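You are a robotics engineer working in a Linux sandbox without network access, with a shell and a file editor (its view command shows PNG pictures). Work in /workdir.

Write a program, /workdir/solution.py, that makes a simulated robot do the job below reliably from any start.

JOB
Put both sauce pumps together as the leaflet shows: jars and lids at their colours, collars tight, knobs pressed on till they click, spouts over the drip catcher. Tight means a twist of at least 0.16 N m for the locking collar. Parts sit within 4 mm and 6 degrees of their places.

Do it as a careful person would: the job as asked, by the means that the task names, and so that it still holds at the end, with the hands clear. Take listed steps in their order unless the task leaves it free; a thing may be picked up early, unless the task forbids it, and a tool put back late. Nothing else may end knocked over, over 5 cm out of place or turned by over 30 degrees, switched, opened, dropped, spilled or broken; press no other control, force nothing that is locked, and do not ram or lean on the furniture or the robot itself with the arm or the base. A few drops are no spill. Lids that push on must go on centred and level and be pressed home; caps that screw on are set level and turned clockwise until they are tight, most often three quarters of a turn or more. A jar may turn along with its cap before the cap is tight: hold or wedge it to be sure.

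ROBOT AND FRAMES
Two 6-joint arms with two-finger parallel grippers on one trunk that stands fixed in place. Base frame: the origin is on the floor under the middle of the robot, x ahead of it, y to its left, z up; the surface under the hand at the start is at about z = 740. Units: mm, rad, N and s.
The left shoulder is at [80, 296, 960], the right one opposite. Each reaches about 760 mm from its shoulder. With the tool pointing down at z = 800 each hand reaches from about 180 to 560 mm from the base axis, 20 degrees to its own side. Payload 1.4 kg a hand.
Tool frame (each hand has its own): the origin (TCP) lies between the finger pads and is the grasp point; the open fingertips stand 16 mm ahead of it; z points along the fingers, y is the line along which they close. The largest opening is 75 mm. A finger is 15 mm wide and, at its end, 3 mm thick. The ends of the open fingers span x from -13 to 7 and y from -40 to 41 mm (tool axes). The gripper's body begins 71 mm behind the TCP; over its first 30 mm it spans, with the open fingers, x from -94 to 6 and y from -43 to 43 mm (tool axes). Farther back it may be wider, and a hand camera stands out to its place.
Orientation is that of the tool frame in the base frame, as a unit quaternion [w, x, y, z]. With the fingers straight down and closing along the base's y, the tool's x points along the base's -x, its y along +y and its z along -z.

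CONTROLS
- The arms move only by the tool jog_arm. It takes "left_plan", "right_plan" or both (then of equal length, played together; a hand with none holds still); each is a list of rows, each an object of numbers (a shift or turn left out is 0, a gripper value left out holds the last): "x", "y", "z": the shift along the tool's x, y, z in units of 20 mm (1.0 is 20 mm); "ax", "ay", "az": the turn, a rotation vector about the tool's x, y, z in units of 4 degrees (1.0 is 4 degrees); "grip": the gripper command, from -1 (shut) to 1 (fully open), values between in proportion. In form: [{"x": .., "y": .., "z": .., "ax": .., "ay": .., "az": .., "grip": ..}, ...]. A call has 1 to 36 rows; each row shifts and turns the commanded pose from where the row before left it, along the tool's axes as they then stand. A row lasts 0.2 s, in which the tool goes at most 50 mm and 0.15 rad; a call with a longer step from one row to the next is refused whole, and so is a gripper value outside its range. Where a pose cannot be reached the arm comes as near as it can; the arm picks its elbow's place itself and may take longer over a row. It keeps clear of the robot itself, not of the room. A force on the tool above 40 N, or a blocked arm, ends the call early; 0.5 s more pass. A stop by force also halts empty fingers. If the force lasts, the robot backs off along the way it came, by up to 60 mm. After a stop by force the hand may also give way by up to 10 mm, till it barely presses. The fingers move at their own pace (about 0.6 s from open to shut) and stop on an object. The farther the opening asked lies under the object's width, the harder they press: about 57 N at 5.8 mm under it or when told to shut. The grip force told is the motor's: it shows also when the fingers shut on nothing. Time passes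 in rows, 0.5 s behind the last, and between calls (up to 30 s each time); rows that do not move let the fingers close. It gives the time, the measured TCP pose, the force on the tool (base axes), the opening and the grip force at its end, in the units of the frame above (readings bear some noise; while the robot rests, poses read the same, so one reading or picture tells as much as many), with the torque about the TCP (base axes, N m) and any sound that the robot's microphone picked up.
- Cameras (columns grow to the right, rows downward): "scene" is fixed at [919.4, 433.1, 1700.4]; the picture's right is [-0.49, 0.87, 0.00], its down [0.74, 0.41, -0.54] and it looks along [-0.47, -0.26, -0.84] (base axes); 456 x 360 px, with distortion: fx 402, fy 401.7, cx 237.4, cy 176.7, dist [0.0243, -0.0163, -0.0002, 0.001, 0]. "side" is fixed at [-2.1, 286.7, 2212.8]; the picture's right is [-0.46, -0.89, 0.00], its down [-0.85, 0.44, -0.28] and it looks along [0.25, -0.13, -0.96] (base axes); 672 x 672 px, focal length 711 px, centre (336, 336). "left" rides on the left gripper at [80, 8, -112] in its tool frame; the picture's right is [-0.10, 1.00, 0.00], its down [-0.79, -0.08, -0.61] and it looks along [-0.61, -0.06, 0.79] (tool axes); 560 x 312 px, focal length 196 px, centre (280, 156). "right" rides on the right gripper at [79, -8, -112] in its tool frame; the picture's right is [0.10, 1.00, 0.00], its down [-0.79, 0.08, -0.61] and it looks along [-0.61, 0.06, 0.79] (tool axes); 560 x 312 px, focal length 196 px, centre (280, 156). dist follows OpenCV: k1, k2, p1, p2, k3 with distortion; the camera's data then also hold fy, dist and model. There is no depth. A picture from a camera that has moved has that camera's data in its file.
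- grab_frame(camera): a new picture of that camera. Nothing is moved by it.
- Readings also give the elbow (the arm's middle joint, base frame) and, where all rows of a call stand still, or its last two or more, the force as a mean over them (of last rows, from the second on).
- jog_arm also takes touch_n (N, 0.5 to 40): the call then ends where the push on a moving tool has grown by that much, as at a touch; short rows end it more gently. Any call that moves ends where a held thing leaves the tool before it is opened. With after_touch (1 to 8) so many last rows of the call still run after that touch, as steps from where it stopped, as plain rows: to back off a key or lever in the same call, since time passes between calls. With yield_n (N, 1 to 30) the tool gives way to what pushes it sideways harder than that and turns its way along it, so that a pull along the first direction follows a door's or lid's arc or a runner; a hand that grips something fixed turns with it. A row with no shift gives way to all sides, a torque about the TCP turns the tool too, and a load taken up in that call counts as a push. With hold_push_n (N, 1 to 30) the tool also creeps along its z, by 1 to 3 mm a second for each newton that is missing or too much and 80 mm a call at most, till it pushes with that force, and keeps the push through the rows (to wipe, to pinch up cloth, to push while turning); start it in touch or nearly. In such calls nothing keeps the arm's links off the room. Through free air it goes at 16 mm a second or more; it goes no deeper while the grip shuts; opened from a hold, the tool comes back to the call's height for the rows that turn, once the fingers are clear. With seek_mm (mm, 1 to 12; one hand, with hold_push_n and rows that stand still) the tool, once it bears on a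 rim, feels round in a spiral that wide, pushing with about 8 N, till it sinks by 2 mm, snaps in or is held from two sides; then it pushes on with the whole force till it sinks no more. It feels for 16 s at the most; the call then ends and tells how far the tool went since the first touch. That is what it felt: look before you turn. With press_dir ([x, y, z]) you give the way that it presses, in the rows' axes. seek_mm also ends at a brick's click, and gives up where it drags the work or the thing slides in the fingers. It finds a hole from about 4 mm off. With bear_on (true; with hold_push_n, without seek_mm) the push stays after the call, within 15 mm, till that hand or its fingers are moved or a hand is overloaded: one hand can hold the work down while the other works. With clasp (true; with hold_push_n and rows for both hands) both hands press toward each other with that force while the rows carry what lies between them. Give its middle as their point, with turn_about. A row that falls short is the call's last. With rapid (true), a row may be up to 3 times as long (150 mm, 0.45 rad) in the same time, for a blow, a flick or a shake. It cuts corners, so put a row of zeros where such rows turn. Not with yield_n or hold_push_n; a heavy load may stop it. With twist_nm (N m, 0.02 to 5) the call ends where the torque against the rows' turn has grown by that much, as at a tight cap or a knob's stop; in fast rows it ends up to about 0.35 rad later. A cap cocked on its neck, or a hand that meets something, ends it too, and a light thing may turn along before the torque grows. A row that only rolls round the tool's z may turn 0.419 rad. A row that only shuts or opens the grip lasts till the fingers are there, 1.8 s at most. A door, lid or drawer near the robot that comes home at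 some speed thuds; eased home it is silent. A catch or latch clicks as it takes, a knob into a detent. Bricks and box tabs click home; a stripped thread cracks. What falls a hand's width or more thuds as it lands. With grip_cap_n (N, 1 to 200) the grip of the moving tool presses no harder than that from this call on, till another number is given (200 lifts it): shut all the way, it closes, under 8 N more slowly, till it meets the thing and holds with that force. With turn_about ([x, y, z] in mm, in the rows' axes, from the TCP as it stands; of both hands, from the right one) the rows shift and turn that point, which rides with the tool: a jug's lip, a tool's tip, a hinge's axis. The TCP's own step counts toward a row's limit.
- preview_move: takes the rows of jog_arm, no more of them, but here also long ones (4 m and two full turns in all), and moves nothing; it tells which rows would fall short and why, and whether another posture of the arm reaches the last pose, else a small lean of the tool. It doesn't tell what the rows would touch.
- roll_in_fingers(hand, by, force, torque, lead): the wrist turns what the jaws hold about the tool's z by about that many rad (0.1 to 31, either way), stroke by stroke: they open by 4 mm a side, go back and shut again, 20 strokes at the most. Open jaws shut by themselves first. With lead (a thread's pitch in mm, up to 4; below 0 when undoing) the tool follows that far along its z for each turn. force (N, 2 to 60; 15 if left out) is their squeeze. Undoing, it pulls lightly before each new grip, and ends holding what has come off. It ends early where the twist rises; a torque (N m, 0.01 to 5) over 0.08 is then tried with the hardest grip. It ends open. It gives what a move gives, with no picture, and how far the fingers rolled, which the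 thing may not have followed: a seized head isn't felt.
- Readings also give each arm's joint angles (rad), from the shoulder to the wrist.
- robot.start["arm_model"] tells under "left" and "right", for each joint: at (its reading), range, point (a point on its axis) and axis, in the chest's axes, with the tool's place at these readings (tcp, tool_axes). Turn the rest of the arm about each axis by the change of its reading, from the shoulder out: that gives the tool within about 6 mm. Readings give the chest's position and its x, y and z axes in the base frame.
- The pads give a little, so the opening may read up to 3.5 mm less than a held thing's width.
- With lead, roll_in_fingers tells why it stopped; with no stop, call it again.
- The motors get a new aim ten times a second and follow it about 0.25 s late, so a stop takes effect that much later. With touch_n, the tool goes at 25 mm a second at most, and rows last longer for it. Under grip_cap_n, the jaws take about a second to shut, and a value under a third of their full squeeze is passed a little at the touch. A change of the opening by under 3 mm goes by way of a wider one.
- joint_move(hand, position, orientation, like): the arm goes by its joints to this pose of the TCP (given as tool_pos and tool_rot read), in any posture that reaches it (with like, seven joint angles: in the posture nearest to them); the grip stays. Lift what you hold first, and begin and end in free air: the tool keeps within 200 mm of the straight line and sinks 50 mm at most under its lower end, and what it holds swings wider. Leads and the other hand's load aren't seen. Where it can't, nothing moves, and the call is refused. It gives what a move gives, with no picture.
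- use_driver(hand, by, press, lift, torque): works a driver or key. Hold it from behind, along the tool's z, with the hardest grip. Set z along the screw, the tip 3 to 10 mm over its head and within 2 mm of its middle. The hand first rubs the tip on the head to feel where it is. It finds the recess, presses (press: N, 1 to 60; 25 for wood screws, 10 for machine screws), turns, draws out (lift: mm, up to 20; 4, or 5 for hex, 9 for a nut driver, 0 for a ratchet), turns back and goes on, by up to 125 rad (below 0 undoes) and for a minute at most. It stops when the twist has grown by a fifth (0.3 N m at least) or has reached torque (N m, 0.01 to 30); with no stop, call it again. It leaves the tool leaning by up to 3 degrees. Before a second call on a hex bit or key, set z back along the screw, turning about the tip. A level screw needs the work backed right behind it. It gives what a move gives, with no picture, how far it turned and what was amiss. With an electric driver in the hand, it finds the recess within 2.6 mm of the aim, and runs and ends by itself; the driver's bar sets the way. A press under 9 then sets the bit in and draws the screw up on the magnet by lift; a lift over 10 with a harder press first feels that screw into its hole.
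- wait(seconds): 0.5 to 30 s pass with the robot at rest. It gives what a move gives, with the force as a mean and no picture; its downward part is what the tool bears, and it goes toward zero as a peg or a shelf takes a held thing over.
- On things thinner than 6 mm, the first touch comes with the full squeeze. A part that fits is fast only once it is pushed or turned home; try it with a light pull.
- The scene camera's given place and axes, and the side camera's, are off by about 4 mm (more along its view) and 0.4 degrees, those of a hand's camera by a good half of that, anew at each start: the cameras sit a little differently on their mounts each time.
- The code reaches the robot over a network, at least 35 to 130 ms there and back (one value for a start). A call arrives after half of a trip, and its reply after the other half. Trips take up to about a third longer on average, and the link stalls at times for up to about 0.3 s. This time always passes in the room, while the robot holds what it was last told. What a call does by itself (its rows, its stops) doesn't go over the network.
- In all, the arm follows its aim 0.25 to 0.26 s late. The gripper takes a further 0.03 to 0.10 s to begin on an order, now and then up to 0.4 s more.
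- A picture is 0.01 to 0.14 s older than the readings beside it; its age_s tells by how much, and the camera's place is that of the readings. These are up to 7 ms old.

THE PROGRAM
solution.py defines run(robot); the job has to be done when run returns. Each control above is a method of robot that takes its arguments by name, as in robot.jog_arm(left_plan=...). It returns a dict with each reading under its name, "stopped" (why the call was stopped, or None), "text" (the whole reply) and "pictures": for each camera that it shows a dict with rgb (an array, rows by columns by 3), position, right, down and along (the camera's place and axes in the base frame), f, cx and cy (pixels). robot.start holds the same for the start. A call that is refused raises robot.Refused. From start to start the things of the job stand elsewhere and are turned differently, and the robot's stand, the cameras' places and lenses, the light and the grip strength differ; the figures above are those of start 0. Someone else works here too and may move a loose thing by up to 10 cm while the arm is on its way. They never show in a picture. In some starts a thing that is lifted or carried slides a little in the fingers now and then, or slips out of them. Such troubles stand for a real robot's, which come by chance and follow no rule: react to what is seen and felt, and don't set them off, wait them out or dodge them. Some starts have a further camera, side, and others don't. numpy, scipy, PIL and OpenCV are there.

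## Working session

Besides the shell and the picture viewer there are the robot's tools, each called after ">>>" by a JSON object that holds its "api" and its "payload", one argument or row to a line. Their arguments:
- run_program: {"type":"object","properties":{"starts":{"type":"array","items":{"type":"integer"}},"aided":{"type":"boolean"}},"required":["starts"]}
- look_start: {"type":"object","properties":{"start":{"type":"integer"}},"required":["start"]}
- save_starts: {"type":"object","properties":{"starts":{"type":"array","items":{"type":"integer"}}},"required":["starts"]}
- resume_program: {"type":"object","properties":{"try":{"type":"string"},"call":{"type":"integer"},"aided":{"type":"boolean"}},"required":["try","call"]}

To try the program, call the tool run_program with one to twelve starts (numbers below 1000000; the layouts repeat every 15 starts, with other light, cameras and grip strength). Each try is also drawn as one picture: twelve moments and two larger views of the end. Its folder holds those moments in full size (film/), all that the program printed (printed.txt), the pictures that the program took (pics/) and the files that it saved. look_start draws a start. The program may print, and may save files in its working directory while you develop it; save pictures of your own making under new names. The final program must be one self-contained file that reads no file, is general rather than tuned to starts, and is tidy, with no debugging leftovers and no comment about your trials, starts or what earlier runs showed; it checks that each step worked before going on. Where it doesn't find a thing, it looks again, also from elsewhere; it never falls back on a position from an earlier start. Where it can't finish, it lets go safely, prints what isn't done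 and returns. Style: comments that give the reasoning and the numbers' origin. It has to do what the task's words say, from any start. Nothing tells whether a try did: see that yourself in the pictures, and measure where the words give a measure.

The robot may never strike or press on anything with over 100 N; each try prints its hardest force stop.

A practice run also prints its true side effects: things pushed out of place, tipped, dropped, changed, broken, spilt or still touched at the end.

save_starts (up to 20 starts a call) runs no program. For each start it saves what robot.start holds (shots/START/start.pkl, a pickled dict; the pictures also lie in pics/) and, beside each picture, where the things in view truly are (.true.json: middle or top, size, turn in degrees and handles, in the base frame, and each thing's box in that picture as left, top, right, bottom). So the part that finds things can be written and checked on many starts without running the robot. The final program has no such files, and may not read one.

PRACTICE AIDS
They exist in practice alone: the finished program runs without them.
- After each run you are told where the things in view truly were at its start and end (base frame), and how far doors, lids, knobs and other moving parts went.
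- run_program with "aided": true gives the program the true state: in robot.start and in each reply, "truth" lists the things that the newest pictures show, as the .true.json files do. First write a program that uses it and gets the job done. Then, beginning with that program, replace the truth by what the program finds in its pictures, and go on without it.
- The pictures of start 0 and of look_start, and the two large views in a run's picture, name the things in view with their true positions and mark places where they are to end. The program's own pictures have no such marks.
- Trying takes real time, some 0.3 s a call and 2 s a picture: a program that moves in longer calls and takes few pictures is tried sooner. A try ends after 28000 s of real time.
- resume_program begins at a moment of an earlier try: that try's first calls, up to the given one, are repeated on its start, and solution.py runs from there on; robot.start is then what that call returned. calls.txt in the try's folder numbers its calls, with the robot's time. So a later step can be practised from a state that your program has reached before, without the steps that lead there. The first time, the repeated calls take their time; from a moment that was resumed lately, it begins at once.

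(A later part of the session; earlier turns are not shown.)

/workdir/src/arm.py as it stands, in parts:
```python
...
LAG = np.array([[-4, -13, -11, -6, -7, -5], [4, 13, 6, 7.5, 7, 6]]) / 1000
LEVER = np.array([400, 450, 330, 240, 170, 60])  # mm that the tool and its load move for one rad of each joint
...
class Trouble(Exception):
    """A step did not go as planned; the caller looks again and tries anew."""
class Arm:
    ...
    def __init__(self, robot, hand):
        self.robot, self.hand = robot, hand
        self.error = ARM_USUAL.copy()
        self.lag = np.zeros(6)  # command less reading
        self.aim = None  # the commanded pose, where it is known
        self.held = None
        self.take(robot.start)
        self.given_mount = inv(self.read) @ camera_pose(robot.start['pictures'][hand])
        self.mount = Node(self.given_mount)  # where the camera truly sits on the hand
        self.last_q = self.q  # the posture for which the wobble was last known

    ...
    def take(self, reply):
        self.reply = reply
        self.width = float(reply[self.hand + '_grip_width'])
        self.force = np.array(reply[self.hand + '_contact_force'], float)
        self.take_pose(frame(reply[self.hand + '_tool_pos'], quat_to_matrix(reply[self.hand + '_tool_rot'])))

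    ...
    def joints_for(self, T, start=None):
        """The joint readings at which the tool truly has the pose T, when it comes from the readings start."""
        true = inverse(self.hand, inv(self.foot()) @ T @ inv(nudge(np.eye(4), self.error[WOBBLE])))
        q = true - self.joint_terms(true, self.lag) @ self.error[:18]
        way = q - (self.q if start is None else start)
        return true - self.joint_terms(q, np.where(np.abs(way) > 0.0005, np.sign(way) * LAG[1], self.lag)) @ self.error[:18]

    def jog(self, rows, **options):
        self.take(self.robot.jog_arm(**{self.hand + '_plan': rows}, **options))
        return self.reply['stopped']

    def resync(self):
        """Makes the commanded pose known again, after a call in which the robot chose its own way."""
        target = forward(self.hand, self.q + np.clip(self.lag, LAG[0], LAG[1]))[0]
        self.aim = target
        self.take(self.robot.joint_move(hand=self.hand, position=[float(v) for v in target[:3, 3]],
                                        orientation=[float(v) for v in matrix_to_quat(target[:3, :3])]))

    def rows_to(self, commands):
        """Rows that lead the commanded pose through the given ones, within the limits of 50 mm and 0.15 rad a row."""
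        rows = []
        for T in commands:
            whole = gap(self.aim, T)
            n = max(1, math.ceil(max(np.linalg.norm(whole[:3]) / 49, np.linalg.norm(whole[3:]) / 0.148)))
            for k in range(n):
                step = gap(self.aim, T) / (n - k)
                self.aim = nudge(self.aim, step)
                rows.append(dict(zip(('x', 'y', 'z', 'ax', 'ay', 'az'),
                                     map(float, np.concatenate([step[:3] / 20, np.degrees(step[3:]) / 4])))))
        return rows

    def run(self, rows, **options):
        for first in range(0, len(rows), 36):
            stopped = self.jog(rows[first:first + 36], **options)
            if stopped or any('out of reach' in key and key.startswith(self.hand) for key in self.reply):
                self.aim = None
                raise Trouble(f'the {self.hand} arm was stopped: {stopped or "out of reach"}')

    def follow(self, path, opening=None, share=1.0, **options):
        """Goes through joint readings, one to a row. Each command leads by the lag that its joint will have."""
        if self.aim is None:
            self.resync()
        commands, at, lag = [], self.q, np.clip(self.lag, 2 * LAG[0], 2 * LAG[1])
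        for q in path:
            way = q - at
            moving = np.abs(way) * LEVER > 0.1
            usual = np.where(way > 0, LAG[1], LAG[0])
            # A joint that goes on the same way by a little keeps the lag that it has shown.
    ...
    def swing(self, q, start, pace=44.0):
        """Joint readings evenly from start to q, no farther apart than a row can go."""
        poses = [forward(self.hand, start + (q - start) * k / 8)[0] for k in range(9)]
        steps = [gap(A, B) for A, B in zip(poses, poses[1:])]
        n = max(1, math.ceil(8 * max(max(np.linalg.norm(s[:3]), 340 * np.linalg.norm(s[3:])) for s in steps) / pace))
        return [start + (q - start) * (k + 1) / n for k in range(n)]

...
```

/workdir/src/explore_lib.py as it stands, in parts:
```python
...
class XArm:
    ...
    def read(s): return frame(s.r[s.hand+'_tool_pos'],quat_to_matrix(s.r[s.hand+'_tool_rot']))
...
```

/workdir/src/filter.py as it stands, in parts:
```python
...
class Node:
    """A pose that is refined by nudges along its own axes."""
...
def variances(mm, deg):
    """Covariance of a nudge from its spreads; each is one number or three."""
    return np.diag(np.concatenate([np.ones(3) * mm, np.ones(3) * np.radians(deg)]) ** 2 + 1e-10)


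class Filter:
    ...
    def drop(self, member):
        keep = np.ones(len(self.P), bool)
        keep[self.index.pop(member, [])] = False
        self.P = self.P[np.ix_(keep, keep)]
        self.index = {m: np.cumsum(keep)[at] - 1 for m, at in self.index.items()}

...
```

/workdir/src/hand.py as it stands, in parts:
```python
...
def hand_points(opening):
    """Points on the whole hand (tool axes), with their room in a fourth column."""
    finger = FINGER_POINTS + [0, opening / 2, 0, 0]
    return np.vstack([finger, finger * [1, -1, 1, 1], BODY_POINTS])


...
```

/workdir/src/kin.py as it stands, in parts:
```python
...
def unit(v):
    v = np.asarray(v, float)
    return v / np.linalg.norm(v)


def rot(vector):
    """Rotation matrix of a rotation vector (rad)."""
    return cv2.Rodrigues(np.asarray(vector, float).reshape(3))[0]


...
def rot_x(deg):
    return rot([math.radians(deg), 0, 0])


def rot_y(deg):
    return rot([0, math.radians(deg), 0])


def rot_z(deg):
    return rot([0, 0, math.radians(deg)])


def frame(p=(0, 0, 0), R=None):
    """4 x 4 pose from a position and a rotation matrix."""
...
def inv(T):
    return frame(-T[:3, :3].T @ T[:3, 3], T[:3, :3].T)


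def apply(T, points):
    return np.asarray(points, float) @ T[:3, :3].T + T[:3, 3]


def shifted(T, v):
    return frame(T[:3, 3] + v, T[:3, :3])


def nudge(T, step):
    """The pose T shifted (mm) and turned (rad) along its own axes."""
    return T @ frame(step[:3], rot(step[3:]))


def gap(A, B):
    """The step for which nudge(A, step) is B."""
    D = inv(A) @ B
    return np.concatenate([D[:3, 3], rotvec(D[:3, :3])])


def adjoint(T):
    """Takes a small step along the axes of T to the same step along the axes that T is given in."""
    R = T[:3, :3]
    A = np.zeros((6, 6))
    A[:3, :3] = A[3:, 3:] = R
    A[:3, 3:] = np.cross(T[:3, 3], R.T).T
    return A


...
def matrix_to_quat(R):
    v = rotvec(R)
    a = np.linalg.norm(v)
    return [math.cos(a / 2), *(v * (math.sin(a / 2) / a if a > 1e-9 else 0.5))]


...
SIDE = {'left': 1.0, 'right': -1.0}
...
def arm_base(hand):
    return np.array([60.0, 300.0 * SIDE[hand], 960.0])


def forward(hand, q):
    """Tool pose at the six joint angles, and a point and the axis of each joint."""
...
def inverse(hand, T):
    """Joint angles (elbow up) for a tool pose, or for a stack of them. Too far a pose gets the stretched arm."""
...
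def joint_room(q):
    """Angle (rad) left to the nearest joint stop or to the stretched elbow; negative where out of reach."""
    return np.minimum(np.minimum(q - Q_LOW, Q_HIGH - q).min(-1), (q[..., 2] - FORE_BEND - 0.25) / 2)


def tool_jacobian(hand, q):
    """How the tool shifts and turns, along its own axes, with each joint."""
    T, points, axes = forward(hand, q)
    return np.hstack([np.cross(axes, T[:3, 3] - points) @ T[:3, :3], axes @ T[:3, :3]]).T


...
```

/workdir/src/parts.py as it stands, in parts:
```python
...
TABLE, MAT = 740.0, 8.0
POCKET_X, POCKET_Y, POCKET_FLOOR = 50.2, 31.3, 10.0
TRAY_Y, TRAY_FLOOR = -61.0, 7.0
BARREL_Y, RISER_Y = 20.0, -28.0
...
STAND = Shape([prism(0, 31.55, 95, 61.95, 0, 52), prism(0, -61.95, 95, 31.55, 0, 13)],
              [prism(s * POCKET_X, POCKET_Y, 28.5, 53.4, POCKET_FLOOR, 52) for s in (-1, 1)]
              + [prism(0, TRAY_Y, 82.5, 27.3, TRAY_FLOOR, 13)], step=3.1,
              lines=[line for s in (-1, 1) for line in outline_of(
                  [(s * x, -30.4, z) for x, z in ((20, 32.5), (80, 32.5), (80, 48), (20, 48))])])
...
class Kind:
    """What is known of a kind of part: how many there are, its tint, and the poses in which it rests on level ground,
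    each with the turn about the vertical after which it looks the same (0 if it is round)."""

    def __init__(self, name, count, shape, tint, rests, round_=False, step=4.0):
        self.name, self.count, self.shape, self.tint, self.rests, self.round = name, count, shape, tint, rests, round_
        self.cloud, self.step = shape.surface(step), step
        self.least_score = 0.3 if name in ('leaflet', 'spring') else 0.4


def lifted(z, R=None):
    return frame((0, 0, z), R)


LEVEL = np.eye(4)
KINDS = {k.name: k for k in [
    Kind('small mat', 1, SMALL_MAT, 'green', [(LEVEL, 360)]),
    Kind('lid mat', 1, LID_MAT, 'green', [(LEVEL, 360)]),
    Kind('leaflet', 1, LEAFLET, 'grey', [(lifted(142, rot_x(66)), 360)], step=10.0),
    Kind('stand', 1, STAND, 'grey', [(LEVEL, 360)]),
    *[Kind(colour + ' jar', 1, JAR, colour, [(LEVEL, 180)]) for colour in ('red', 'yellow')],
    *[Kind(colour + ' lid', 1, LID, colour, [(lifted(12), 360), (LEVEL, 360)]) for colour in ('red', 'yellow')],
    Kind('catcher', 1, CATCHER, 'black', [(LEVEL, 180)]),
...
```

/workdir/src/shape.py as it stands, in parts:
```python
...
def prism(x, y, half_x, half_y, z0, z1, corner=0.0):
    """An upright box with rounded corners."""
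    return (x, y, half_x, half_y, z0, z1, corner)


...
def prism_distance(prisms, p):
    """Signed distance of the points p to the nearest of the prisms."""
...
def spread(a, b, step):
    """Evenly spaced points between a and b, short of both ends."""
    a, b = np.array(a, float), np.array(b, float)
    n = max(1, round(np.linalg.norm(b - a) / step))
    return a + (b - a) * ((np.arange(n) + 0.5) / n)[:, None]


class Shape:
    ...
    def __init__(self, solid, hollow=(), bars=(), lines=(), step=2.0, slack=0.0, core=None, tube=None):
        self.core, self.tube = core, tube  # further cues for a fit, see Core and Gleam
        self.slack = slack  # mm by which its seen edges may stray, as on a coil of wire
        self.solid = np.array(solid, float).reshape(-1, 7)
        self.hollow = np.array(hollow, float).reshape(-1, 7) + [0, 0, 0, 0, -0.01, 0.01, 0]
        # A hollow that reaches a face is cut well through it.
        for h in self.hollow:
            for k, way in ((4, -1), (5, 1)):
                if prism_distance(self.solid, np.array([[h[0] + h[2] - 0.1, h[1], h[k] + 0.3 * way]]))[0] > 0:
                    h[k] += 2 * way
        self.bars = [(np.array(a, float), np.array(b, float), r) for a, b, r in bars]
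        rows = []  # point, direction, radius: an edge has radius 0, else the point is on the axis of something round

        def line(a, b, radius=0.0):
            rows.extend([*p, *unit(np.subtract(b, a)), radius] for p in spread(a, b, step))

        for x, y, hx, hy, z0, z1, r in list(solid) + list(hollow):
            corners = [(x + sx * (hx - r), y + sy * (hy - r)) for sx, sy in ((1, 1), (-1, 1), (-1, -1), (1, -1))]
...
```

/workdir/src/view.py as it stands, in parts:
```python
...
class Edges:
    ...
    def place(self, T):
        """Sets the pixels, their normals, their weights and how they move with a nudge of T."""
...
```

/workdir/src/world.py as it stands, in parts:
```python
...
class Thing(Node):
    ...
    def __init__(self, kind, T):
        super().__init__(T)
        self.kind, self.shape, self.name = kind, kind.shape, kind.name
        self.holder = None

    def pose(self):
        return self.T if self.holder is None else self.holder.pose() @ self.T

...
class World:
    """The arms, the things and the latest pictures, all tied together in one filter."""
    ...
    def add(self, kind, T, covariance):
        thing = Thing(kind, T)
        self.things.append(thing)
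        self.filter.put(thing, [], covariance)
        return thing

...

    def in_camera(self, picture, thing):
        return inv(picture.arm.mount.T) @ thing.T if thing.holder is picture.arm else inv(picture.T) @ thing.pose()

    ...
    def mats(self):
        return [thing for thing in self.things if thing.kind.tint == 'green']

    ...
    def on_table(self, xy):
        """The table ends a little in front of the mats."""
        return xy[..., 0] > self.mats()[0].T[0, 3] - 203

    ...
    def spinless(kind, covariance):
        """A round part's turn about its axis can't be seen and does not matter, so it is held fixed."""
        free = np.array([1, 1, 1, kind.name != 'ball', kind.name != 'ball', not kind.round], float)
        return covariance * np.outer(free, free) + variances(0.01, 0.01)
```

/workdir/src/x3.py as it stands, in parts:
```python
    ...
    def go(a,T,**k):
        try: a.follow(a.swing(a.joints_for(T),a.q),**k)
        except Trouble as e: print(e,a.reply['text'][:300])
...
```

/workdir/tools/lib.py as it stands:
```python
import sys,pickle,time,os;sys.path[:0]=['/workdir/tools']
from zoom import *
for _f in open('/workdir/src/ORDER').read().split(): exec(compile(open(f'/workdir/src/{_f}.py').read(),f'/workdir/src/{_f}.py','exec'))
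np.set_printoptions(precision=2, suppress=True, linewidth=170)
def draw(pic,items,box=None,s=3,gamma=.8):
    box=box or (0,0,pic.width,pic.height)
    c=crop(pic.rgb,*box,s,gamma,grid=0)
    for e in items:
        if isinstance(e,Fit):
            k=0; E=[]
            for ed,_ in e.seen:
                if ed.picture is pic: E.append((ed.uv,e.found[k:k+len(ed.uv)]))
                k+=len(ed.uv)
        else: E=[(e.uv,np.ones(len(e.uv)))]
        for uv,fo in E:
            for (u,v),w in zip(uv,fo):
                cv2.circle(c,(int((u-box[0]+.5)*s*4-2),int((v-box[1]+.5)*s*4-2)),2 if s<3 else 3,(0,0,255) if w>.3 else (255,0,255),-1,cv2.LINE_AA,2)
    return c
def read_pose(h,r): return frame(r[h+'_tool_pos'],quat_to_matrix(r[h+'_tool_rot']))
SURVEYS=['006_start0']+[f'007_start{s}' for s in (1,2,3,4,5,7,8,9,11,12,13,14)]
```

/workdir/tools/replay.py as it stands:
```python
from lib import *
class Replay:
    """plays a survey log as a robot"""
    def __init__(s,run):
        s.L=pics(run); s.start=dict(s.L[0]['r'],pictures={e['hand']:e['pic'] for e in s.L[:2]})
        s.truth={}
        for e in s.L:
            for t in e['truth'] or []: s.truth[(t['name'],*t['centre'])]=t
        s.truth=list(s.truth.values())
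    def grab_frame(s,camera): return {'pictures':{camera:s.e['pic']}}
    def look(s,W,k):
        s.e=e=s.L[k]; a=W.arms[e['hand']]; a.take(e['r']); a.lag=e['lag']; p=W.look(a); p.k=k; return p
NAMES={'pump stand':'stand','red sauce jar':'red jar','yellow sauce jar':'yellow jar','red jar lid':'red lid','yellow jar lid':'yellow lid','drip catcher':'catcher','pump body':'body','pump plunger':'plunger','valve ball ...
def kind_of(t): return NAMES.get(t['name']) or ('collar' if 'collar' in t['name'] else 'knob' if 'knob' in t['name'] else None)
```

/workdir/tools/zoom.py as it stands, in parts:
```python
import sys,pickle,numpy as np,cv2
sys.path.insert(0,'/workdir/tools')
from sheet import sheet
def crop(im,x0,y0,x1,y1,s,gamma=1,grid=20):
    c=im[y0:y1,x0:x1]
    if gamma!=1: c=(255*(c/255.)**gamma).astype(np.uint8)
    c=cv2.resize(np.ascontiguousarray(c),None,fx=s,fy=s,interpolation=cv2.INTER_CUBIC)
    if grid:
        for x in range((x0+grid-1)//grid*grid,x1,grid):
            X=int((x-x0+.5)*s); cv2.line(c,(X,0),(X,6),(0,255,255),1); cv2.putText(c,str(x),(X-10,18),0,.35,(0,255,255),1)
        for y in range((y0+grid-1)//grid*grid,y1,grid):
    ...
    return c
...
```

```bash
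cd /workdir; cat > src/grips.py <<'E'


# ---------------------------------------------------------------- how each part can be held

PAD_X = -2.0  # the middle of the pads, near the tips
X_AXIS, Y_AXIS = np.eye(3)[:2]


def hold(point, axis, width, depths, spare=18.0, cost=0.0, pad=PAD_X):
    """Grips that close along the axis on the point, coming from all round in steps of 10 degrees. The point lies at
    one of the depths ahead of the TCP, the fewer mm the firmer; the fingers open by spare mm more than the width."""
    start = unit(np.cross(axis, X_AXIS)) if abs(axis[2]) > 0.9 else -UP
    for y in (np.array(axis, float), -np.array(axis, float)):
        for angle in range(0, 360, 10):
            z = rot(y * math.radians(angle)) @ start
            for depth in depths:
                T = frame(point, np.array([np.cross(y, z), y, z]).T) @ frame((-pad, 0, -depth))
                yield T, width, min(width + spare, 75.0), cost + 0.06 * (depth - depths[0])


def spins(step=15):
    return [frame(R=rot_z(a)) for a in range(0, 360, step)]


class Grips:
    """The grips of a kind in which the hand touches the part with its pads alone, as tool poses in the part's frame,
    and the turns after which the part is as it was."""

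    def __init__(self, name, turns, *holds):
        shape, usable = KINDS[name].shape, []
        ups = np.array([(rest @ turn)[2, :3] for rest, _ in KINDS[name].rests for turn in turns])
        for T, width, opening, cost in (grip for grips in holds for grip in grips):
            if (ups @ T[:3, 2]).min() > -0.2:
                continue  # it would come from below, however the part lies
            shut, wide = hand_points(width), hand_points(opening)
            points = np.vstack([shut - [0, 0, 0, 0.8]] + [wide - [0, 0, back, 0] for back in (0, 12, 30)])
            p = apply(T, points[:, :3])
            near = np.linalg.norm(p - shape.middle, axis=1) < shape.radius + points[:, 3]
            if (shape.distance(p[near]) >= points[near, 3]).all():
                usable.append((T, width, opening, cost))
        self.tools, self.widths, self.openings, self.costs = map(np.array, zip(*usable))
        self.turns = np.array(turns)


def all_grips():
    grips = {
        'stand': Grips('stand', [LEVEL], *[hold((0, y, 39), X_AXIS, 43.4, [0], cost=abs(y - 20) / 40) for y in (20, 0, 45)]),
        'catcher': Grips('catcher', spins(180), hold((0, 0, 11), Y_AXIS, 49.2, [8, 11], 22),
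                         *[hold((x, -23.6, 13), Y_AXIS, 2.0, [9, 12], 16, 0.1 + abs(x) / 100) for x in (0, -40, 40)],
                         hold((78.5, 0, 13), X_AXIS, 2.0, [9, 12], 16, 0.8)),
        'body': Grips('body', [LEVEL], *[hold((0, y, z), rot_z(a)[:, 0], width, [3], 22, cost) for a in range(0, 180, 15)
                                         for y, z, width, cost in ((BARREL_Y, 90, 29.6, 0), (RISER_Y, 80, 19, 0.6))]),
        'plunger': Grips('plunger', spins(), hold((0, 0, 73), X_AXIS, 9.8, [2, 9], 22), hold((0, 0, 50), X_AXIS, 9.8, [2, 10], 22, 0.5)),
        # A ball has a single grip; it is the ball that may be turned any way.
        'ball': Grips('ball', [spin @ frame(R=rot_y(a)) for spin in spins() for a in range(-60, 61, 10)],
                      [grip for grip in hold((0, 0, 0), Y_AXIS, 13.8, [9, 11, 12.5], 16) if grip[0][2, 2] < -0.999 and grip[0][1, 1] > 0]),
        'spring': Grips('spring', [spin @ flip for spin in spins() for flip in (LEVEL, frame(R=rot_x(180)))],
                        hold((0, 0, 12), X_AXIS, 20.2, [6, 9, 11.5])),
        'collar': Grips('collar', spins(), hold((0, 0, 10.5), X_AXIS, 39.6, [8.5, 11], pad=0.0)),
        'knob': Grips('knob', spins(), hold((0, 0, 18), X_AXIS, 30.4, [5, 8, 11])),
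        'spout': Grips('spout', [LEVEL], hold((0, 0, 40), Y_AXIS, 11.8, [8, 10], 14, 0.5),
                       *[hold((0, y, 62), axis, 11.8, [5, 11.4], 16, cost)
                         for axis in (UP, X_AXIS) for y, cost in ((-30, 0), (-42, 0.2))])}
    jar = Grips('red jar', [LEVEL], *[hold((0, y, 71), X_AXIS, 53.4, [2], 20, abs(y) / 60) for y in (0, -25, 25)],
                *[hold((x, 0, 74), X_AXIS, 2.4, [4], 20, 1.2) for x in (-25.5, 25.5)],
                *[hold((0, y, 74), Y_AXIS, 2.4, [4], 20, 1.6) for y in (-50.5, 50.5)])
    lid = Grips('red lid', [LEVEL], *[hold((0, y, 4.7), X_AXIS, 56, [10, 12, 14], 17, abs(y) / 50) for y in (0, -15, 15)])
    return {**grips, 'red jar': jar, 'yellow jar': jar, 'red lid': lid, 'yellow lid': lid}
E
cat > src/plan.py <<'E'


# ---------------------------------------------------------------- planning

BACK = 55.0  # mm by which the hand stands back along its fingers before a grip and after letting go
PLATE = np.array([prism(-140, 0, 300, 900, 0, 845)])  # the robot's own foot plate, with the room that it keeps from it
RELAY_COST = 1.5  # setting a part down on the way is rated like a tilt of 55 degrees


def placed(T, points):
    """Points with their room in a fourth column, carried by the pose T."""
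    return np.column_stack([apply(T, points[:, :3]), points[:, 3]])


def link_points(hand, T):
    """Points along the forearm and the wrist, with their room."""
    joints = forward(hand, inverse(hand, T))[1]
    p = np.vstack([spread(joints[2], joints[3], 40), spread(joints[3], joints[4], 25)])
    return np.column_stack([p, np.full(len(p), 55.0)])


def awkwardness(hand, tools):
    """A cost that grows as the joints near their stops; endless where the poses are out of reach."""
    room = joint_room(inverse(hand, tools))
    return np.where(room < 0.07, np.inf, 0.6 * (np.maximum(0.3 - room, 0) / 0.23) ** 2)


class Place:
    """Poses in which a part may be taken or left, each with a cost, and how far the part goes straight up from them."""

    def __init__(self, poses, rise, costs=0.0, upright=False, tried=None):
        self.poses, self.rise, self.upright = np.array(poses), rise, upright
        self.costs, self.tried = np.zeros(len(poses)) + costs, tried


class Stances:
    """The cost of every way for one hand to hold a part at a place, by pose, grip and turn of the part. Reach and
    ground are rated for all at once; the room among the things is checked only for those that come into question."""

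    def __init__(self, planner, hand, thing, place, chosen=None):
        self.planner, self.hand, self.thing, self.place = planner, hand, thing, place
        grips = self.grips = planner.grips[thing.name]
        self.cost = np.full((len(place.poses), len(grips.tools), len(grips.turns)), np.inf, np.float32)
        chosen = np.arange(len(grips.tools)) if chosen is None else chosen
        relative = grips.turns @ grips.tools[chosen, None]
        for k, pose in enumerate(place.poses):
            tools = pose @ relative
            tilt = np.degrees(np.arccos(np.clip(-tools[..., 2, 2], -1, 1)))
            lowest = (tools[..., 2, :3] @ HAND_CORNERS[:, :3].T - HAND_CORNERS[:, 3]).min(-1) + tools[..., 2, 3]
            ok = (tilt < (4 if place.upright else 100)) & (lowest > planner.world.ground(pose[None, :2, 3])[0] - 1.5)
            if ok.any():
                ends = np.array([tools[ok]] * 3)
                ends[1, :, 2, 3] += place.rise
                ends[2, :, :3, 3] -= BACK * ends[2, :, :3, 2]
                cost = np.full(ok.shape, np.inf)
                cost[ok] = awkwardness(hand, ends).max(0) + (tilt[ok] / 45) ** 2 + place.costs[k]
                self.cost[k, chosen] = cost
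        self.best = self.cost.min(2)
        self.checked = set()

    def tool(self, k, grip):
        return self.place.poses[k] @ self.turn(k, grip) @ self.grips.tools[grip]

    def turn(self, k, grip):
        return self.grips.turns[self.cost[k, grip].argmin()]

    def confirm(self, k, grip):
        """Whether the best turn for this pose and grip has been checked already; if not, that is done now."""
        index = k, grip, self.cost[k, grip].argmin()
        if index in self.checked:
            return True
        self.checked.add(index)
        T = self.tool(k, grip)
        shut, wide = hand_points(max(self.grips.widths[grip] - 2, 0)), hand_points(self.grips.openings[grip])
        points = [placed(T @ frame((0, 0, -back)), wide) for back in (0, 20, BACK)] + [link_points(self.hand, T)]
        points += [placed(shifted(T, UP * up), shut) for up in np.linspace(0, self.place.rise, 2 + int(self.place.rise / 30))]
        free, ground = self.planner.room(np.vstack(points), [self.thing])
        self.cost[index] += np.inf if min(free, ground + 0.3) < 0 else (max(8 - free, 0) / 8) ** 2
        self.best[k, grip] = self.cost[k, grip].min()
        return False


class Leg:
    """One pick and place by one hand."""

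    def __init__(self, start, end, k, grip, cost, final):
        self.hand, self.thing, self.cost, self.final = start.hand, start.thing, cost, final
        self.grip, self.width, self.opening = [a[grip] for a in (start.grips.tools, start.grips.widths, start.grips.openings)]
        self.first_turn, self.last_turn = start.turn(0, grip), end.turn(k, grip)
        self.rise, self.choice, self.goal = start.place.rise, k, end.place.poses[k]


class Planner:
    """Chooses hands, grips and ways."""

    def __init__(self, world):
        self.world, self.grips = world, all_grips()
        self.kept_free = []  # poses of the stand on its way, where nothing may be set down

    def room(self, points, but=()):
        """The least room that the points have, beyond their own, from the things and from the ground."""
        p, own = points[:, :3], points[:, 3]
        low, high = (p - own[:, None]).min(0), (p + own[:, None]).max(0)
        free = min(30.0, (prism_distance(PLATE, p) - own).min() + 4) if low[0] < 200 else 30.0
        for thing in self.world.things:
            shape, middle = thing.shape, apply(thing.T, thing.shape.middle)
            if thing in but or thing.holder or np.maximum(low - middle, middle - high).max() > shape.radius + free:
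                continue
            q = apply(inv(thing.T), p)
            near = np.maximum(shape.low - q, q - shape.high).max(1) - own < free
            if near.any():
                distance = prism_distance(shape.solid[1:], q[near]) if thing.kind.tint == 'green' else shape.distance(q[near])
                free = min(free, (distance - own[near]).min())
        return free, (p[:, 2] - own - self.world.ground(p[:, :2])).min()

    def raised(self, hand, T, height):
        """The tool pose taken up to that height, and drawn in as far as the arm then needs; None if that is no help."""
        T = shifted(T, UP * max(height - T[2, 3], 0))
        inward = unit((arm_base(hand) - T[:3, 3]) * [1, 1, 0])
        for back in range(0, 300, 10):
            if joint_room(inverse(hand, shifted(T, inward * back))) > 0.05:
                return shifted(T, inward * back)
        return None

    def route(self, arm, goal, opening):
        """True tool poses, one to a row, along the lowest way to the goal that keeps 20 mm of room. Close to its
        ends it need have no more room than they have."""
        points = hand_points(max(opening, arm.width))[::2]
        if arm.held:
            cloud = arm.held.kind.cloud[::3]
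            points = np.vstack([points, placed(arm.held.T, np.column_stack([cloud, np.ones(len(cloud))]))])

        def room(T):
            return min(self.room(np.vstack([placed(T, points), link_points(arm.hand, T)])))

        start, options = arm.pose(), []
        ends = [(T, room(T)) for T in (start, goal)]
        heights = [0] + list(min(start[2, 3], goal[2, 3]) + np.arange(25, 330, 30))
        for height in heights:
            stops = [start] + [self.raised(arm.hand, T, height) for T in (start, goal)] + [goal]
            if any(T is None for T in stops):
                continue
            path = [T for A, B in zip(stops, stops[1:]) for T in swing(arm.hand, A, B)]
            worst = 0.0
            for T in (between(A, B, part) for A, B in zip([start] + path, path) for part in (0.5, 1)):
                needed = min([20] + [there - 2 + 0.15 * length(gap(end, T)) for end, there in ends])
                worst = min(worst, room(T) - needed)
                if worst < -20:
                    break
            if worst == 0:
                return path
            options.append((worst, len(options), path))
        if not options or max(options)[0] < -12:
            raise Trouble(f'the {arm.hand} arm finds no way')
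        return max(options)[2]

    def spots(self, thing):
        """Free level places between and on the mats, where the part can be set down."""
        world, kind = self.world, thing.kind
        small, large = [mat.T for mat in world.mats()]
        cells = np.mgrid[180:620:30.0, small[1, 3] - 120:large[1, 3] + 121:30.0].reshape(2, -1).T
        cells = cells[np.abs(cells[:, 0] - (small[0, 3] + large[0, 3]) / 2) < 150]
        cells = np.vstack([cells, apply(thing.T, thing.shape.middle)[:2]])
        poses, costs = [], []
        for rest, period in kind.rests[:kind.usable_rests]:
            rest = shifted(rest, -apply(rest, thing.shape.middle) * [1, 1, 0])
            # Its footprint, as a few points that have room enough to cover it.
            foot = apply(rest, kind.cloud)
            half = np.abs(foot[:, :2]).max(0)
            along = np.eye(3)[half.argmax()] * (half.max() - 0.7 * half.min())
            for xy in cells:
                z = world.ground(xy[None])[0]
                for yaw in range(0, 360 if period else 1, 30):
                    middles = [(*xy, z + 12)] + np.linspace(-1, 1, 3)[:, None] * (rot_z(yaw) @ along)
                    rim = (middles[:, None, :2] + (half.min() + 8) * np.array([(1, 1), (1, -1), (-1, 1), (-1, -1)])).reshape(-1, 2)
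                    if np.ptp(world.ground(rim)) or not world.on_table(rim - [25, 0]).all() or any(
                            STAND.distance(apply(inv(T), middles * [1, 1, 0] + [0, 0, TABLE + 3])).min() < half.min() + 45 for T in self.kept_free):
                        continue
                    free = self.room(np.column_stack([middles, np.full(3, half.min() + 6)]), [thing])[0]
                    if free > 8:
                        poses.append(frame((*xy, z), rot_z(yaw)) @ rest)
                        costs.append((30 - free) / 50)
                    elif free < -half.max():
                        break
        return Place(poses, 20.0, costs)

    def leg(self, thing, goal, start=None):
        """The first leg of the cheapest way to bring the part to the goal, at once or by way of a free spot. With no
        goal, it is brought to any free spot."""
        start = start or Place([thing.T], 20.0)
        final = goal is not None
        goal = goal or self.spots(thing)
        first, last = [[Stances(self, hand, thing, place) for hand in SIDE] for place in (start, goal)]
        costs = self.grips[thing.name].costs
        direct = self.cheapest(first, last, costs, final)
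        if not final or direct and direct.cost < RELAY_COST + 0.5:
            return direct
        spots = self.spots(thing)
        middle = [Stances(self, a.hand, thing, spots, np.union1d(self.best_grips(a), self.best_grips(b))) for a, b in zip(first, last)]
        for _ in range(1500):
            if not len(spots.poses):
                break
            # By hand, spot and grip: getting there, and getting on from there.
            there, on = [np.array([m.best + (end.best.min(0) + costs) for m, end in zip(middle, ends)]) for ends in (first, last)]
            total = there.min((0, 2)) + on.min((0, 2)) + RELAY_COST
            k = total.argmin()
            if total[k] >= (direct.cost if direct else np.inf):
                break
            (a, grip), (b, next_grip) = [np.unravel_index(c[:, k].argmin(), c[:, k].shape) for c in (there, on)]
            if all([first[a].confirm(0, grip), middle[a].confirm(k, grip), middle[b].confirm(k, next_grip),
                    last[b].confirm(last[b].best[:, next_grip].argmin(), next_grip)]):
                return Leg(first[a], middle[a], k, grip, total[k], False)
        return direct

    @staticmethod
    def best_grips(stances, most=40):
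        """The cheapest grips that have room."""
        found = []
        for _ in range(12 * most):
            cost = stances.best + stances.grips.costs
            cost[:, found] = np.inf
            k, grip = np.unravel_index(cost.argmin(), cost.shape)
            if len(found) == most or np.isinf(cost[k, grip]):
                break
            if stances.confirm(k, grip):
                found.append(grip)
        stances.cost[:, np.setdiff1d(np.arange(len(stances.grips.costs)), found)] = np.inf
        stances.best = stances.cost.min(2)
        return np.array(found, int)

    @staticmethod
    def cheapest(first, last, costs, final):
        for _ in range(800):
            total = np.array([a.best + b.best + costs for a, b in zip(first, last)])
            if not np.isfinite(total).any():
                break
            h, k, grip = np.unravel_index(total.argmin(), total.shape)
            if first[h].confirm(0, grip) & last[h].confirm(k, grip):
                return Leg(first[h], last[h], k, grip, total[h, k, grip], final)
        return None
E
python3 - <<'E'
s=open('/workdir/src/kin.py').read()
s=s.replace('''def adjoint(T):''','''def length(step):
    """The size of a step in mm; a turn counts as at the arm's usual 340 mm a rad."""
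    return max(np.linalg.norm(step[:3]), 340 * np.linalg.norm(step[3:]))


def adjoint(T):''')
s=s.replace('''def tool_jacobian(''','''def swing(hand, A, B, pace=44.0):
    """Tool poses from A to B with the joints turning evenly, no farther apart than a row can go."""
    a, b = inverse(hand, A), inverse(hand, B)
    poses = [forward(hand, a + (b - a) * k / 8)[0] for k in range(9)]
    n = math.ceil(8 * max(length(gap(P, Q)) for P, Q in zip(poses, poses[1:])) / pace - 0.01)
    return [forward(hand, a + (b - a) * (k + 1) / n)[0] for k in range(n)]


def tool_jacobian(''')
open('/workdir/src/kin.py','w').write(s)
s=open('/workdir/src/parts.py').read()
s=s.replace('''    each with the turn about the vertical after which it looks the same (0 if it is round)."""''','''    each with the turn about the vertical after which it looks the same (0 if it is round). It is set down in the first."""''')
s=s.replace("[(lifted(12), 360), (LEVEL, 360)]","[(LEVEL, 360), (lifted(12), 360)]")
s=s.replace("        self.least_score =","        self.usable_rests = 2 if name in ('spring', 'spout') else 1\n        self.least_score =")
open('/workdir/src/parts.py','w').write(s)
E
echo "kin filter shape view hand arm parts grips world find plan" > src/ORDER
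cat > /tmp/t.py <<'E'
import sys;sys.path.insert(0,'/workdir/tools')
from lib import *
t=time.time();G=all_grips();print(time.time()-t,len(FINGER_POINTS),len(BODY_POINTS))
for k,g in G.items(): print(k,len(g.tools),len(g.turns),sorted(set(zip(g.widths.round(1).tolist(),g.costs.round(2).tolist()))))
E
OMP_NUM_THREADS=1 python3 /tmp/t.py
```

```text
Traceback (most recent call last):
  File "/tmp/t.py", line 3, in <module>
    t=time.time();G=all_grips();print(time.time()-t,len(FINGER_POINTS),len(BODY_POINTS))
                    ~~~~~~~~~^^
  File "/workdir/src/grips.py", line 47, in all_grips
    'stand': Grips('stand', [LEVEL], *[hold((0, y, 39), X_AXIS, 43.4, [0], cost=abs(y - 20) / 40) for y in (20, 0, 45)]),
             ~~~~~^^^^^^^^^^^^^^^^^^^^^^^^^^^^^^^^^^^^^^^^^^^^^^^^^^^^^^^^^^^^^^^^^^^^^^^^^^^^^^^^^^^^^^^^^^^^^^^^^^^^^^
  File "/workdir/src/grips.py", line 41, in __init__
    self.tools, self.widths, self.openings, self.costs = map(np.array, zip(*usable))
    ^^^^^^^^^^^^^^^^^^^^^^^^^^^^^^^^^^^^^^^^^^^^^^^^^^
ValueError: not enough values to unpack (expected 4, got 0)
```

```bash
cd /workdir; sed -i 's/h\[k\] += 2 \* way/h[k] += 60 * way/' src/shape.py; OMP_NUM_THREADS=1 python3 /tmp/t.py
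```

```text
1.156733512878418 269 175
stand 36 1 [(43.4, 0.0), (43.4, 0.5), (43.4, 0.62)]
catcher 162 2 [(2.0, 0.1), (2.0, 0.28), (2.0, 0.5), (2.0, 0.68), (2.0, 0.8), (2.0, 0.98), (49.2, 0.0), (49.2, 0.18)]
body 459 1 [(19.0, 0.6), (29.6, 0.0)]
plunger 120 24 [(9.8, 0.0), (9.8, 0.42), (9.8, 0.5), (9.8, 0.98)]
ball 3 312 [(13.8, 0.0), (13.8, 0.12), (13.8, 0.21)]
spring 216 48 [(20.2, 0.0), (20.2, 0.18), (20.2, 0.33)]
collar 60 24 [(39.6, 0.0), (39.6, 0.15)]
knob 90 24 [(30.4, 0.0), (30.4, 0.18), (30.4, 0.36)]
spout 116 1 [(11.8, 0.0), (11.8, 0.2), (11.8, 0.38), (11.8, 0.58), (11.8, 0.62)]
red jar 128 1 [(2.4, 1.2), (2.4, 1.6), (53.4, 0.0), (53.4, 0.42)]
yellow jar 128 1 [(2.4, 1.2), (2.4, 1.6), (53.4, 0.0), (53.4, 0.42)]
red lid 266 1 [(56, 0.0), (56, 0.12), (56, 0.24), (56, 0.3), (56, 0.42), (56, 0.54)]
yellow lid 266 1 [(56, 0.0), (56, 0.12), (56, 0.24), (56, 0.3), (56, 0.42), (56, 0.54)]
```

```bash
cd /workdir; python3 - <<'E'
s=open('src/arm.py').read()
a=s.index('    def jog(self'); 
s=s[:a]+'''    def jog(self, rows, **options):
        self.take(self.robot.jog_arm(**{self.hand + '_plan': rows}, **options))
        return self.reply['stopped']

    def usual_aim(self):
        return forward(self.hand, self.q + np.clip(self.lag, LAG[0], LAG[1]))[0]

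    def lose_aim(self):
        """After a call in which the robot chose its own way, the commanded pose can only be guessed."""
        self.aim, self.sure = self.usual_aim(), False

    def resync(self):
        """Makes the commanded pose known again; for free air only."""
        self.aim, self.sure = self.usual_aim(), True
        self.take(self.robot.joint_move(hand=self.hand, position=[float(v) for v in self.aim[:3, 3]],
                                        orientation=[float(v) for v in matrix_to_quat(self.aim[:3, :3])]))

    def rows_to(self, commands):
        """Rows that lead the commanded pose through the given ones, within the limits of 50 mm and 0.15 rad a row."""
        rows = []
        for T in commands:
            whole = gap(self.aim, T)
            n = max(1, math.ceil(max(np.linalg.norm(whole[:3]) / 49, np.linalg.norm(whole[3:]) / 0.148)))
            for k in range(n):
                step = gap(self.aim, T) / (n - k)
                self.aim = nudge(self.aim, step)
                rows.append(dict(zip(('x', 'y', 'z', 'ax', 'ay', 'az'),
                                     map(float, np.concatenate([step[:3] / 20, np.degrees(step[3:]) / 4])))))
        return rows

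    def run(self, rows, **options):
        for first in range(0, len(rows), 36):
            stopped = self.jog(rows[first:first + 36], **options)
            if stopped or any('out of reach' in key and key.startswith(self.hand) for key in self.reply):
                self.lose_aim()
                raise Trouble(f'the {self.hand} arm was stopped: {stopped or "out of reach"}')

    def follow(self, path, opening=None, share=1.0, still=0):
        """Goes through true tool poses, one to a row. Each command leads by the lag that its joint will have."""
        commands, at, lag = [], self.q, np.clip(self.lag, 2 * LAG[0], 2 * LAG[1])
        for T in path:
            q = self.joints_for(T, at)
            way = q - at
            moving = np.abs(way) * LEVER > 0.1
            usual = np.where(way > 0, LAG[1], LAG[0])
            # A joint that goes on the same way by a little keeps the lag that it has shown.
            keeps = (lag * way > 0) & (np.abs(q - self.q) < 0.03) & (np.abs(lag) > 0.5 * np.abs(usual))
            lag = np.where(moving & ~keeps, share * usual, lag)
            at = np.where(moving, q, at)
            commands.append(forward(self.hand, at + lag)[0])
        rows = self.rows_to(commands) + [{'x': 0.0} for _ in range(still)]
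        if opening is not None:
            rows[0]['grip'] = float(opening / 37.5 - 1)
        self.run(rows)

    def go(self, *stops, pace=20.0, still=1):
        """Straight lines through true poses, at about pace mm a row."""
        path = []
        for A, B in zip((self.pose(),) + stops, stops):
            n = max(1, math.ceil(length(gap(A, B)) / pace))
            path += [between(A, B, (k + 1) / n) for k in range(n)]
        self.follow(path, still=still)

    def miss(self, T, point=(0, 0, 0)):
        """How far (room axes) a point of the tool is from where it would be at the pose T."""
        return apply(self.pose(), point) - apply(T, point)

    def settle(self, T, within, point=(0, 0, 0), tries=4):
        """Creeps up on the pose T till the point (tool axes) is within so many mm along each of the room's axes.
        Reversals are made a little short, since a joint is easy to move on, and hard to take back."""
        for _ in range(tries):
            if np.linalg.norm(self.miss(T, point) / within) < 1 and np.linalg.norm(gap(self.pose(), T)[3:]) < 0.015:
                return
            self.follow([T], share=0.75, still=2)

    def set_grip(self, opening, **options):
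        self.jog([{'grip': float(opening / 37.5 - 1)}], **options)
'''
s=s.replace("        self.aim = None  # the commanded pose, where it is known\n","        self.aim, self.sure = None, False  # the commanded pose, and whether it is known for certain\n")
open('src/arm.py','w').write(s)

s=open('src/world.py').read()
s=s.replace('''        self.holder = None

    def pose''','''        self.holder = None
        self.parent = None  # the part that it sits in or on, once it is in its place

    def pose''')
s=s.replace('''    def in_camera(self''','''    def put(self, thing, T, covariance, holder=None):
        """Starts afresh on a thing's pose: in the room, or in the frame of the holder's tool."""
        if thing.holder:
            thing.holder.held = None
        thing.T, thing.holder, thing.parent = T, holder, None
        if holder:
            holder.held = thing
        self.filter.put(thing, [], self.spinless(thing.kind, covariance))

    def tie(self, thing, parent, local, play):
        """The thing has that pose in its parent's frame, but for the play."""
        self.put(thing, parent.T @ local, play)
        self.filter.put(thing, [(parent, adjoint(inv(local)))], self.spinless(thing.kind, play))
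        thing.parent = parent

    def family(self, thing):
        """The thing and all that rides on it."""
        return [thing] + [t for child in self.things if child.parent is thing for t in self.family(child)]

    def loosen(self, thing, covariance):
        """The thing may have shifted by so much, and what rides on it along with it."""
        shove = Node(thing.T)
        self.filter.put(shove, [], self.spinless(thing.kind, covariance))
        for member in self.family(thing):
            self.filter.put(member, [(member, np.eye(6)), (shove, adjoint(inv(member.T) @ thing.T))], variances(0, 0))
        self.filter.drop(shove)

    def named(self, name):
        return [thing for thing in self.things if thing.name == name]

    def in_camera(self''')
open('src/world.py','w').write(s)
E
cat > src/seats.py <<'E'


# ---------------------------------------------------------------- where each part belongs

class Seat:
    """A part's place in the frame of its parent. The part is let go at the pose local, to which it comes straight
    down from entry mm higher, and ends drop mm lower. It has play mm of room to each side."""

    def __init__(self, parent, local, entry, play, drop=0.0, yaws=(0,), upright=False):
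        self.parent, self.entry, self.play, self.drop, self.upright = parent, entry, play, drop, upright
        self.locals = [local @ frame(R=rot_z(yaw)) for yaw in yaws]
        self.costs = [0.4 * bool(yaw) + abs(yaw) / 150 for yaw in yaws]

    def place(self):
        return Place([self.parent.T @ local for local in self.locals], self.entry + 15, self.costs, self.upright)


def in_barrel(z):
    return frame((0, BARREL_Y, z))


def seat_for(name, parent, x=0.0):
    return {'jar': lambda: Seat(parent, frame((x, POCKET_Y, POCKET_FLOOR)), 42, 1.5),
            'catcher': lambda: Seat(parent, frame((0, TRAY_Y, TRAY_FLOOR)), 6, 2.5),
            'body': lambda: Seat(parent, lifted(3), 82, 1.2),
            'lid': lambda: Seat(parent, lifted(82), 22, 0.6),
            'ball': lambda: Seat(parent, in_barrel(114), 0, 3.0, drop=97),
            'spring': lambda: Seat(parent, in_barrel(108), 18.5, 0.6, drop=62),
            'plunger': lambda: Seat(parent, in_barrel(69), 35, 0.4),
            'collar': lambda: Seat(parent, in_barrel(91), 67, 0.6, upright=True),
            'knob': lambda: Seat(parent, lifted(78), 11, 0.4),
            'spout': lambda: Seat(parent, frame((0, RISER_Y, 68.3)), 24, 0.4, yaws=range(-105, 106, 15))}[name.split()[-1]]()


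def stand_site(world):
    """Where the stand is best worked on, and the parts in its way. A collar can only be screwed on with the fingers
    straight down, which the left arm manages up to 430 mm from its axis; the nearer the right arm is as well, the
    fewer small parts have to be passed over. So the stand is drawn along the gap between the mats."""
    stand = world.named('stand')[0]
    loose = [t for t in world.things if t.name not in FIXED + ('stand',) and not t.parent]
    corners = np.array([(x, y, 0) for x in (-95, 95) for y in (-93.5, 93.5)])
    rim = np.vstack([spread(corners[a], corners[b], 20) for a, b in ((0, 1), (1, 3), (3, 2), (2, 0))] + [corners])
    options = []
    for shift in np.mgrid[-250:60:10.0, -100:101:10.0, 0:1].reshape(3, -1).T:
        T = shifted(stand.T, shift)
        edge = apply(T, rim * 1.09)[:, :2]
        if shift.any() and (world.ground(edge).max() > TABLE or not world.on_table(edge + [5, 0]).all() or edge[:, 0].min() < 185):
            continue
        barrels = apply(T, [(s * POCKET_X, POCKET_Y + BARREL_Y, 0) for s in (-1, 1)])
        left, right = [np.linalg.norm((barrels - arm_base(hand))[:, :2], axis=1).max() for hand in SIDE]
        options.append(((max(left - 420, 0) / 30) ** 2 + (max(right - 450, 0) / 150) ** 2 + 0.5 * shift.any(), T))
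    best = (np.inf,)
    for cost, T in sorted(options, key=lambda o: o[0]):
        if cost < best[0]:
            way = [between(stand.T, T, part) for part in (0.2, 0.4, 0.6, 0.8, 1)]
            near = [t for t in loose if np.linalg.norm(t.T[:2, 3] - way[2][:2, 3]) < 400 and (T != stand.T).any()]
            room = {t: min(STAND.distance(apply(inv(U) @ t.T, t.kind.cloud[::4])).min() for U in way) for t in near}
            now = {t: STAND.distance(apply(inv(stand.T) @ t.T, t.kind.cloud[::4])).min() for t in near}
            in_way = [t for t in near if room[t] < min(22, now[t] - 1)]
            best = min(best, (cost + 0.7 * len(in_way), T, in_way), key=lambda o: o[0])
    return best[1:]
E
sed -i "s/^LEVEL = np.eye(4)/LEVEL = np.eye(4)\nFIXED = ('small mat', 'lid mat', 'leaflet')/" src/parts.py
echo "kin filter shape view hand arm parts grips world find plan seats" > src/ORDER
cat > tools/plan0.py <<'E'
from replay import *
def tilt(T): return math.degrees(math.acos(-T[2,2]))
def load(run):
    R=Replay(run); W=World(R); d=pickle.load(open(f'/workdir/view/det_{run}.pkl','rb'))
    for n,T in d['things']: W.add(KINDS[n],T,variances(1,1))
    return W
G=all_grips(); import lib; lib.all_grips=lambda:G
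for i in eval(sys.argv[1]):
    W=load(SURVEYS[i]); P=Planner(W); out=[]; t0=time.time()
    def do(t,seat,start=None):
        s=t.name.split()[-1]+':'
        for n in range(4):
            t1=time.time(); L=P.leg(t,seat and seat.place())
            if L is None: s+='NONE'; break
            A=t.T@L.first_turn@L.grip; B=L.goal@L.last_turn@L.grip
            s+=f"{L.hand[0].upper()}{tilt(A):.0f}/{tilt(B):.0f}"+(f"w{L.width:.0f}" if t.name.split()[-1] in('jar','catcher','body') and L.width not in(53.4,29.6) else '')+(f"c{L.cost:.1f}" if L.cost>2.5 else '')+(f"y{L.choice*15-105}" if t.name=='spout' and L.final else '')+(f"[{time.time()-t1:.0f}s]" if time.time()-t1>2.5 else '')+' '
            t.T=L.goal
            if L.final or not seat: break
        if seat: W.tie(t,seat.parent,lifted(-seat.drop)@seat.locals[len(seat.locals)//2],variances(1,1))
        out.append(s)
    st=W.named('stand')[0]; T,way=stand_site(W); P.kept_free=[between(st.T,T,k/3) for k in range(4)]
    print(SURVEYS[i],'stand',st.T[:2,3].round(),'->',T[:2,3].round(),[t.name for t in way],round(time.time()-t0,1))
    for t in way: do(t,None)
    P.kept_free=[]; st.T=T
    def free(n): 
        c=[t for t in W.named(n) if not t.parent]; return min(c,key=lambda t:t.T[0,3]) if c else None
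    def step(n,parent,x=0):
        t=free(n)
        if t and parent: do(t,seat_for(n,parent,x))
        return t
    step('catcher',st)
    J=[step(c+' jar',st,x) for c,x in(('red',-POCKET_X),('yellow',POCKET_X))]
    B=[step('body',j) for j in J]
    for c,b in zip(('red','yellow'),B): step(c+' lid',b)
    for n in('ball','spring'):
        for b in B: step(n,b)
    Pl=[step('plunger',b) for b in B]
    for b in B: step('collar',b)
    for p in Pl: step('knob',p)
    for b in B: step('spout',b)
    print('   ',' '.join(out),round(time.time()-t0),flush=True)
E
cd tools; export OMP_NUM_THREADS=1; (python3 plan0.py "[0,1,2,3,4,5]" > /tmp/a.txt 2>&1 &  python3 plan0.py "[6,7,8,9,10,11,12]" > /tmp/b.txt 2>&1; wait); cat /tmp/a.txt /tmp/b.txt
```

```text
006_start0 stand [484. 164.] -> [344. 134.] ['ball', 'spring'] 0.4
    ball:R0/0  spring:L0/0[3s]  catcher:L1/0w2  jar:L10/10w2  jar:L10/10w2  body:NONE body:NONE lid:L0/0  lid:L0/0  ball:R0/40  ball:R0/20  spring:L20/70c2.9[7s]  spring:R40/40[5s]  plunger:L40/40  plunger:R30/30  collar:L16/0  collar:R0/0 L0/0  knob:L40/40  knob:R20/20  spout:NONE spout:NONE 25
007_start1 stand [561. 171.] -> [391. 151.] ['spring', 'ball'] 0.2
    spring:L0/0[3s]  ball:L0/0  catcher:L0/0w2  jar:L10/10  jar:L30/30 L0/0  body:NONE body:NONE lid:L0/0  lid:L10/10  ball:L10/0  ball:L0/0  spring:L0/0  spring:R30/30  plunger:R50/50c2.5  plunger:R40/40  collar:R3/10 L0/0  collar:R1/0 L0/0  knob:R0/0 L10/10  knob:R30/30  spout:NONE spout:NONE 18
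007_start2 stand [437. 175.] -> [407. 185.] [] 0.5
    catcher:L0/0w2  jar:L0/0  jar:L10/10  body:NONE body:NONE lid:L0/0  lid:L0/0  ball:L10/0  ball:R0/40  spring:L40/50[6s]  spring:L0/0  plunger:L30/30  plunger:L20/20  collar:R5/10 L0/0  collar:L0/0  knob:L20/20  knob:R40/40  spout:NONE spout:NONE 18
007_start3 stand [479. 109.] -> [349.  99.] ['ball', 'spring', 'spring'] 0.2
    ball:L0/0  spring:L0/0[3s]  spring:L0/0  catcher:L10/0w2  jar:L10/10w2  jar:L10/10w2  body:NONE body:NONE lid:L0/0  lid:L0/0  ball:L0/0  ball:L20/0  spring:L0/0  spring:L0/0  plunger:R30/30  plunger:R20/20  collar:R7/10 L0/0  collar:R0/0 L0/0  knob:R30/30  knob:R16/20  spout:NONE spout:NONE 16
007_start4 stand [518.  53.] -> [408.  83.] [] 0.0
    catcher:L0/0w2  jar:L10/10w2  jar:L17/20 L0/0  body:NONE body:NONE lid:L10/10  lid:L10/10  ball:R0/20  ball:R0/10  spring:R20/20  spring:R10/10  plunger:R30/30  plunger:R20/20  collar:NONE collar:R0/0  knob:R30/30  knob:R10/10  spout:NONE 9
007_start5 stand [501.  82.] -> [401. 102.] [] 0.0
    catcher:L6/0w2  jar:L10/10w2  jar:L15/20 L10/10  body:NONE body:NONE lid:L0/0  lid:L10/10  ball:NONE ball:R10/20  spring:L10/10  spring:R20/20  plunger:R40/40  plunger:R30/30  collar:R11/10c2.6 L0/0  collar:NONE knob:R40/40  knob:R30/30  spout:NONE spout:R14/90c6.2y30  12
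007_start7 stand [431.  68.] -> [301.  68.] [] 0.1
    catcher:L11/0w2  jar:L10/10w2  jar:L9/10w2  body:NONE body:NONE lid:L0/0  lid:L0/0  ball:R0/10  ball:NONE spring:NONE spring:R30/60c2.6[6s]  plunger:R20/20  plunger:R10/10  collar:R0/0 L0/0  collar:R0/0  knob:R18/20  knob:R10/10  spout:NONE spout:NONE 22
007_start8 stand [374. 105.] -> [294.  95.] [] 0.0
    catcher:L1/0w2  jar:L10/10w2  jar:L6/0  body:NONE body:NONE lid:L0/0  lid:L0/0  ball:L10/0  ball:R10/10  spring:L0/0  spring:R10/10  plunger:L30/30  plunger:R10/10  collar:L2/0  collar:R0/0  knob:R30/30  knob:R10/10  spout:NONE spout:NONE 9
007_start9 stand [383.  62.] -> [343.  82.] [] 0.0
    catcher:L11/0w2  jar:L0/0  jar:L4/0  body:NONE body:NONE lid:L0/0  lid:L0/0  ball:NONE ball:NONE spring:L41/40[8s]  spring:L20/20  plunger:R30/30  plunger:R20/20  collar:R0/0 L0/0  collar:R0/0 L0/0  knob:R30/30  knob:R20/20  spout:NONE spout:NONE 19
007_start11 stand [508. 216.] -> [398. 196.] ['spring'] 0.3
    spring:L0/0  catcher:L0/0w2  jar:L10/10w2  jar:L21/30  body:NONE body:NONE lid:L0/0  lid:L10/10  ball:L0/0  ball:L10/0  spring:L0/0  spring:R40/40  plunger:L40/40  plunger:L30/30  collar:R7/10 L0/0  collar:L0/0  knob:L40/40  knob:L20/20  spout:NONE spout:NONE 14
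007_start12 stand [542.  99.] -> [402. 129.] ['spring'] 0.0
    spring:L0/0  catcher:L1/0w2  jar:L0/0  jar:L10/10w2  body:NONE body:NONE lid:L0/0  lid:L10/10  ball:L20/0  ball:NONE spring:L0/0  spring:R20/20  plunger:R50/50  plunger:R30/30  collar:R0/0 L0/0  collar:R2/0c2.5 L0/0  knob:L40/40  knob:R30/30  spout:NONE spout:NONE 15
007_start13 stand [294. 120.] -> [294. 120.] [] 0.0
    catcher:NONE jar:L0/0  jar:L0/0  knob:R0/0  knob:NONE 5
007_start14 stand [456. 118.] -> [296.  88.] ['spring'] 0.4
    spring:R0/0  catcher:L5/0w2c2.7 L0/0w2  jar:L10/10  jar:L11/10w2  body:NONE body:NONE lid:L0/0  lid:L0/0  ball:L0/0  ball:R0/10  spring:L1/0  spring:R20/70c2.9[6s]  plunger:R30/30  plunger:R10/10  collar:R3/10 L0/0  collar:R0/0  knob:R30/30  knob:R20/20  spout:NONE spout:NONE 20
```

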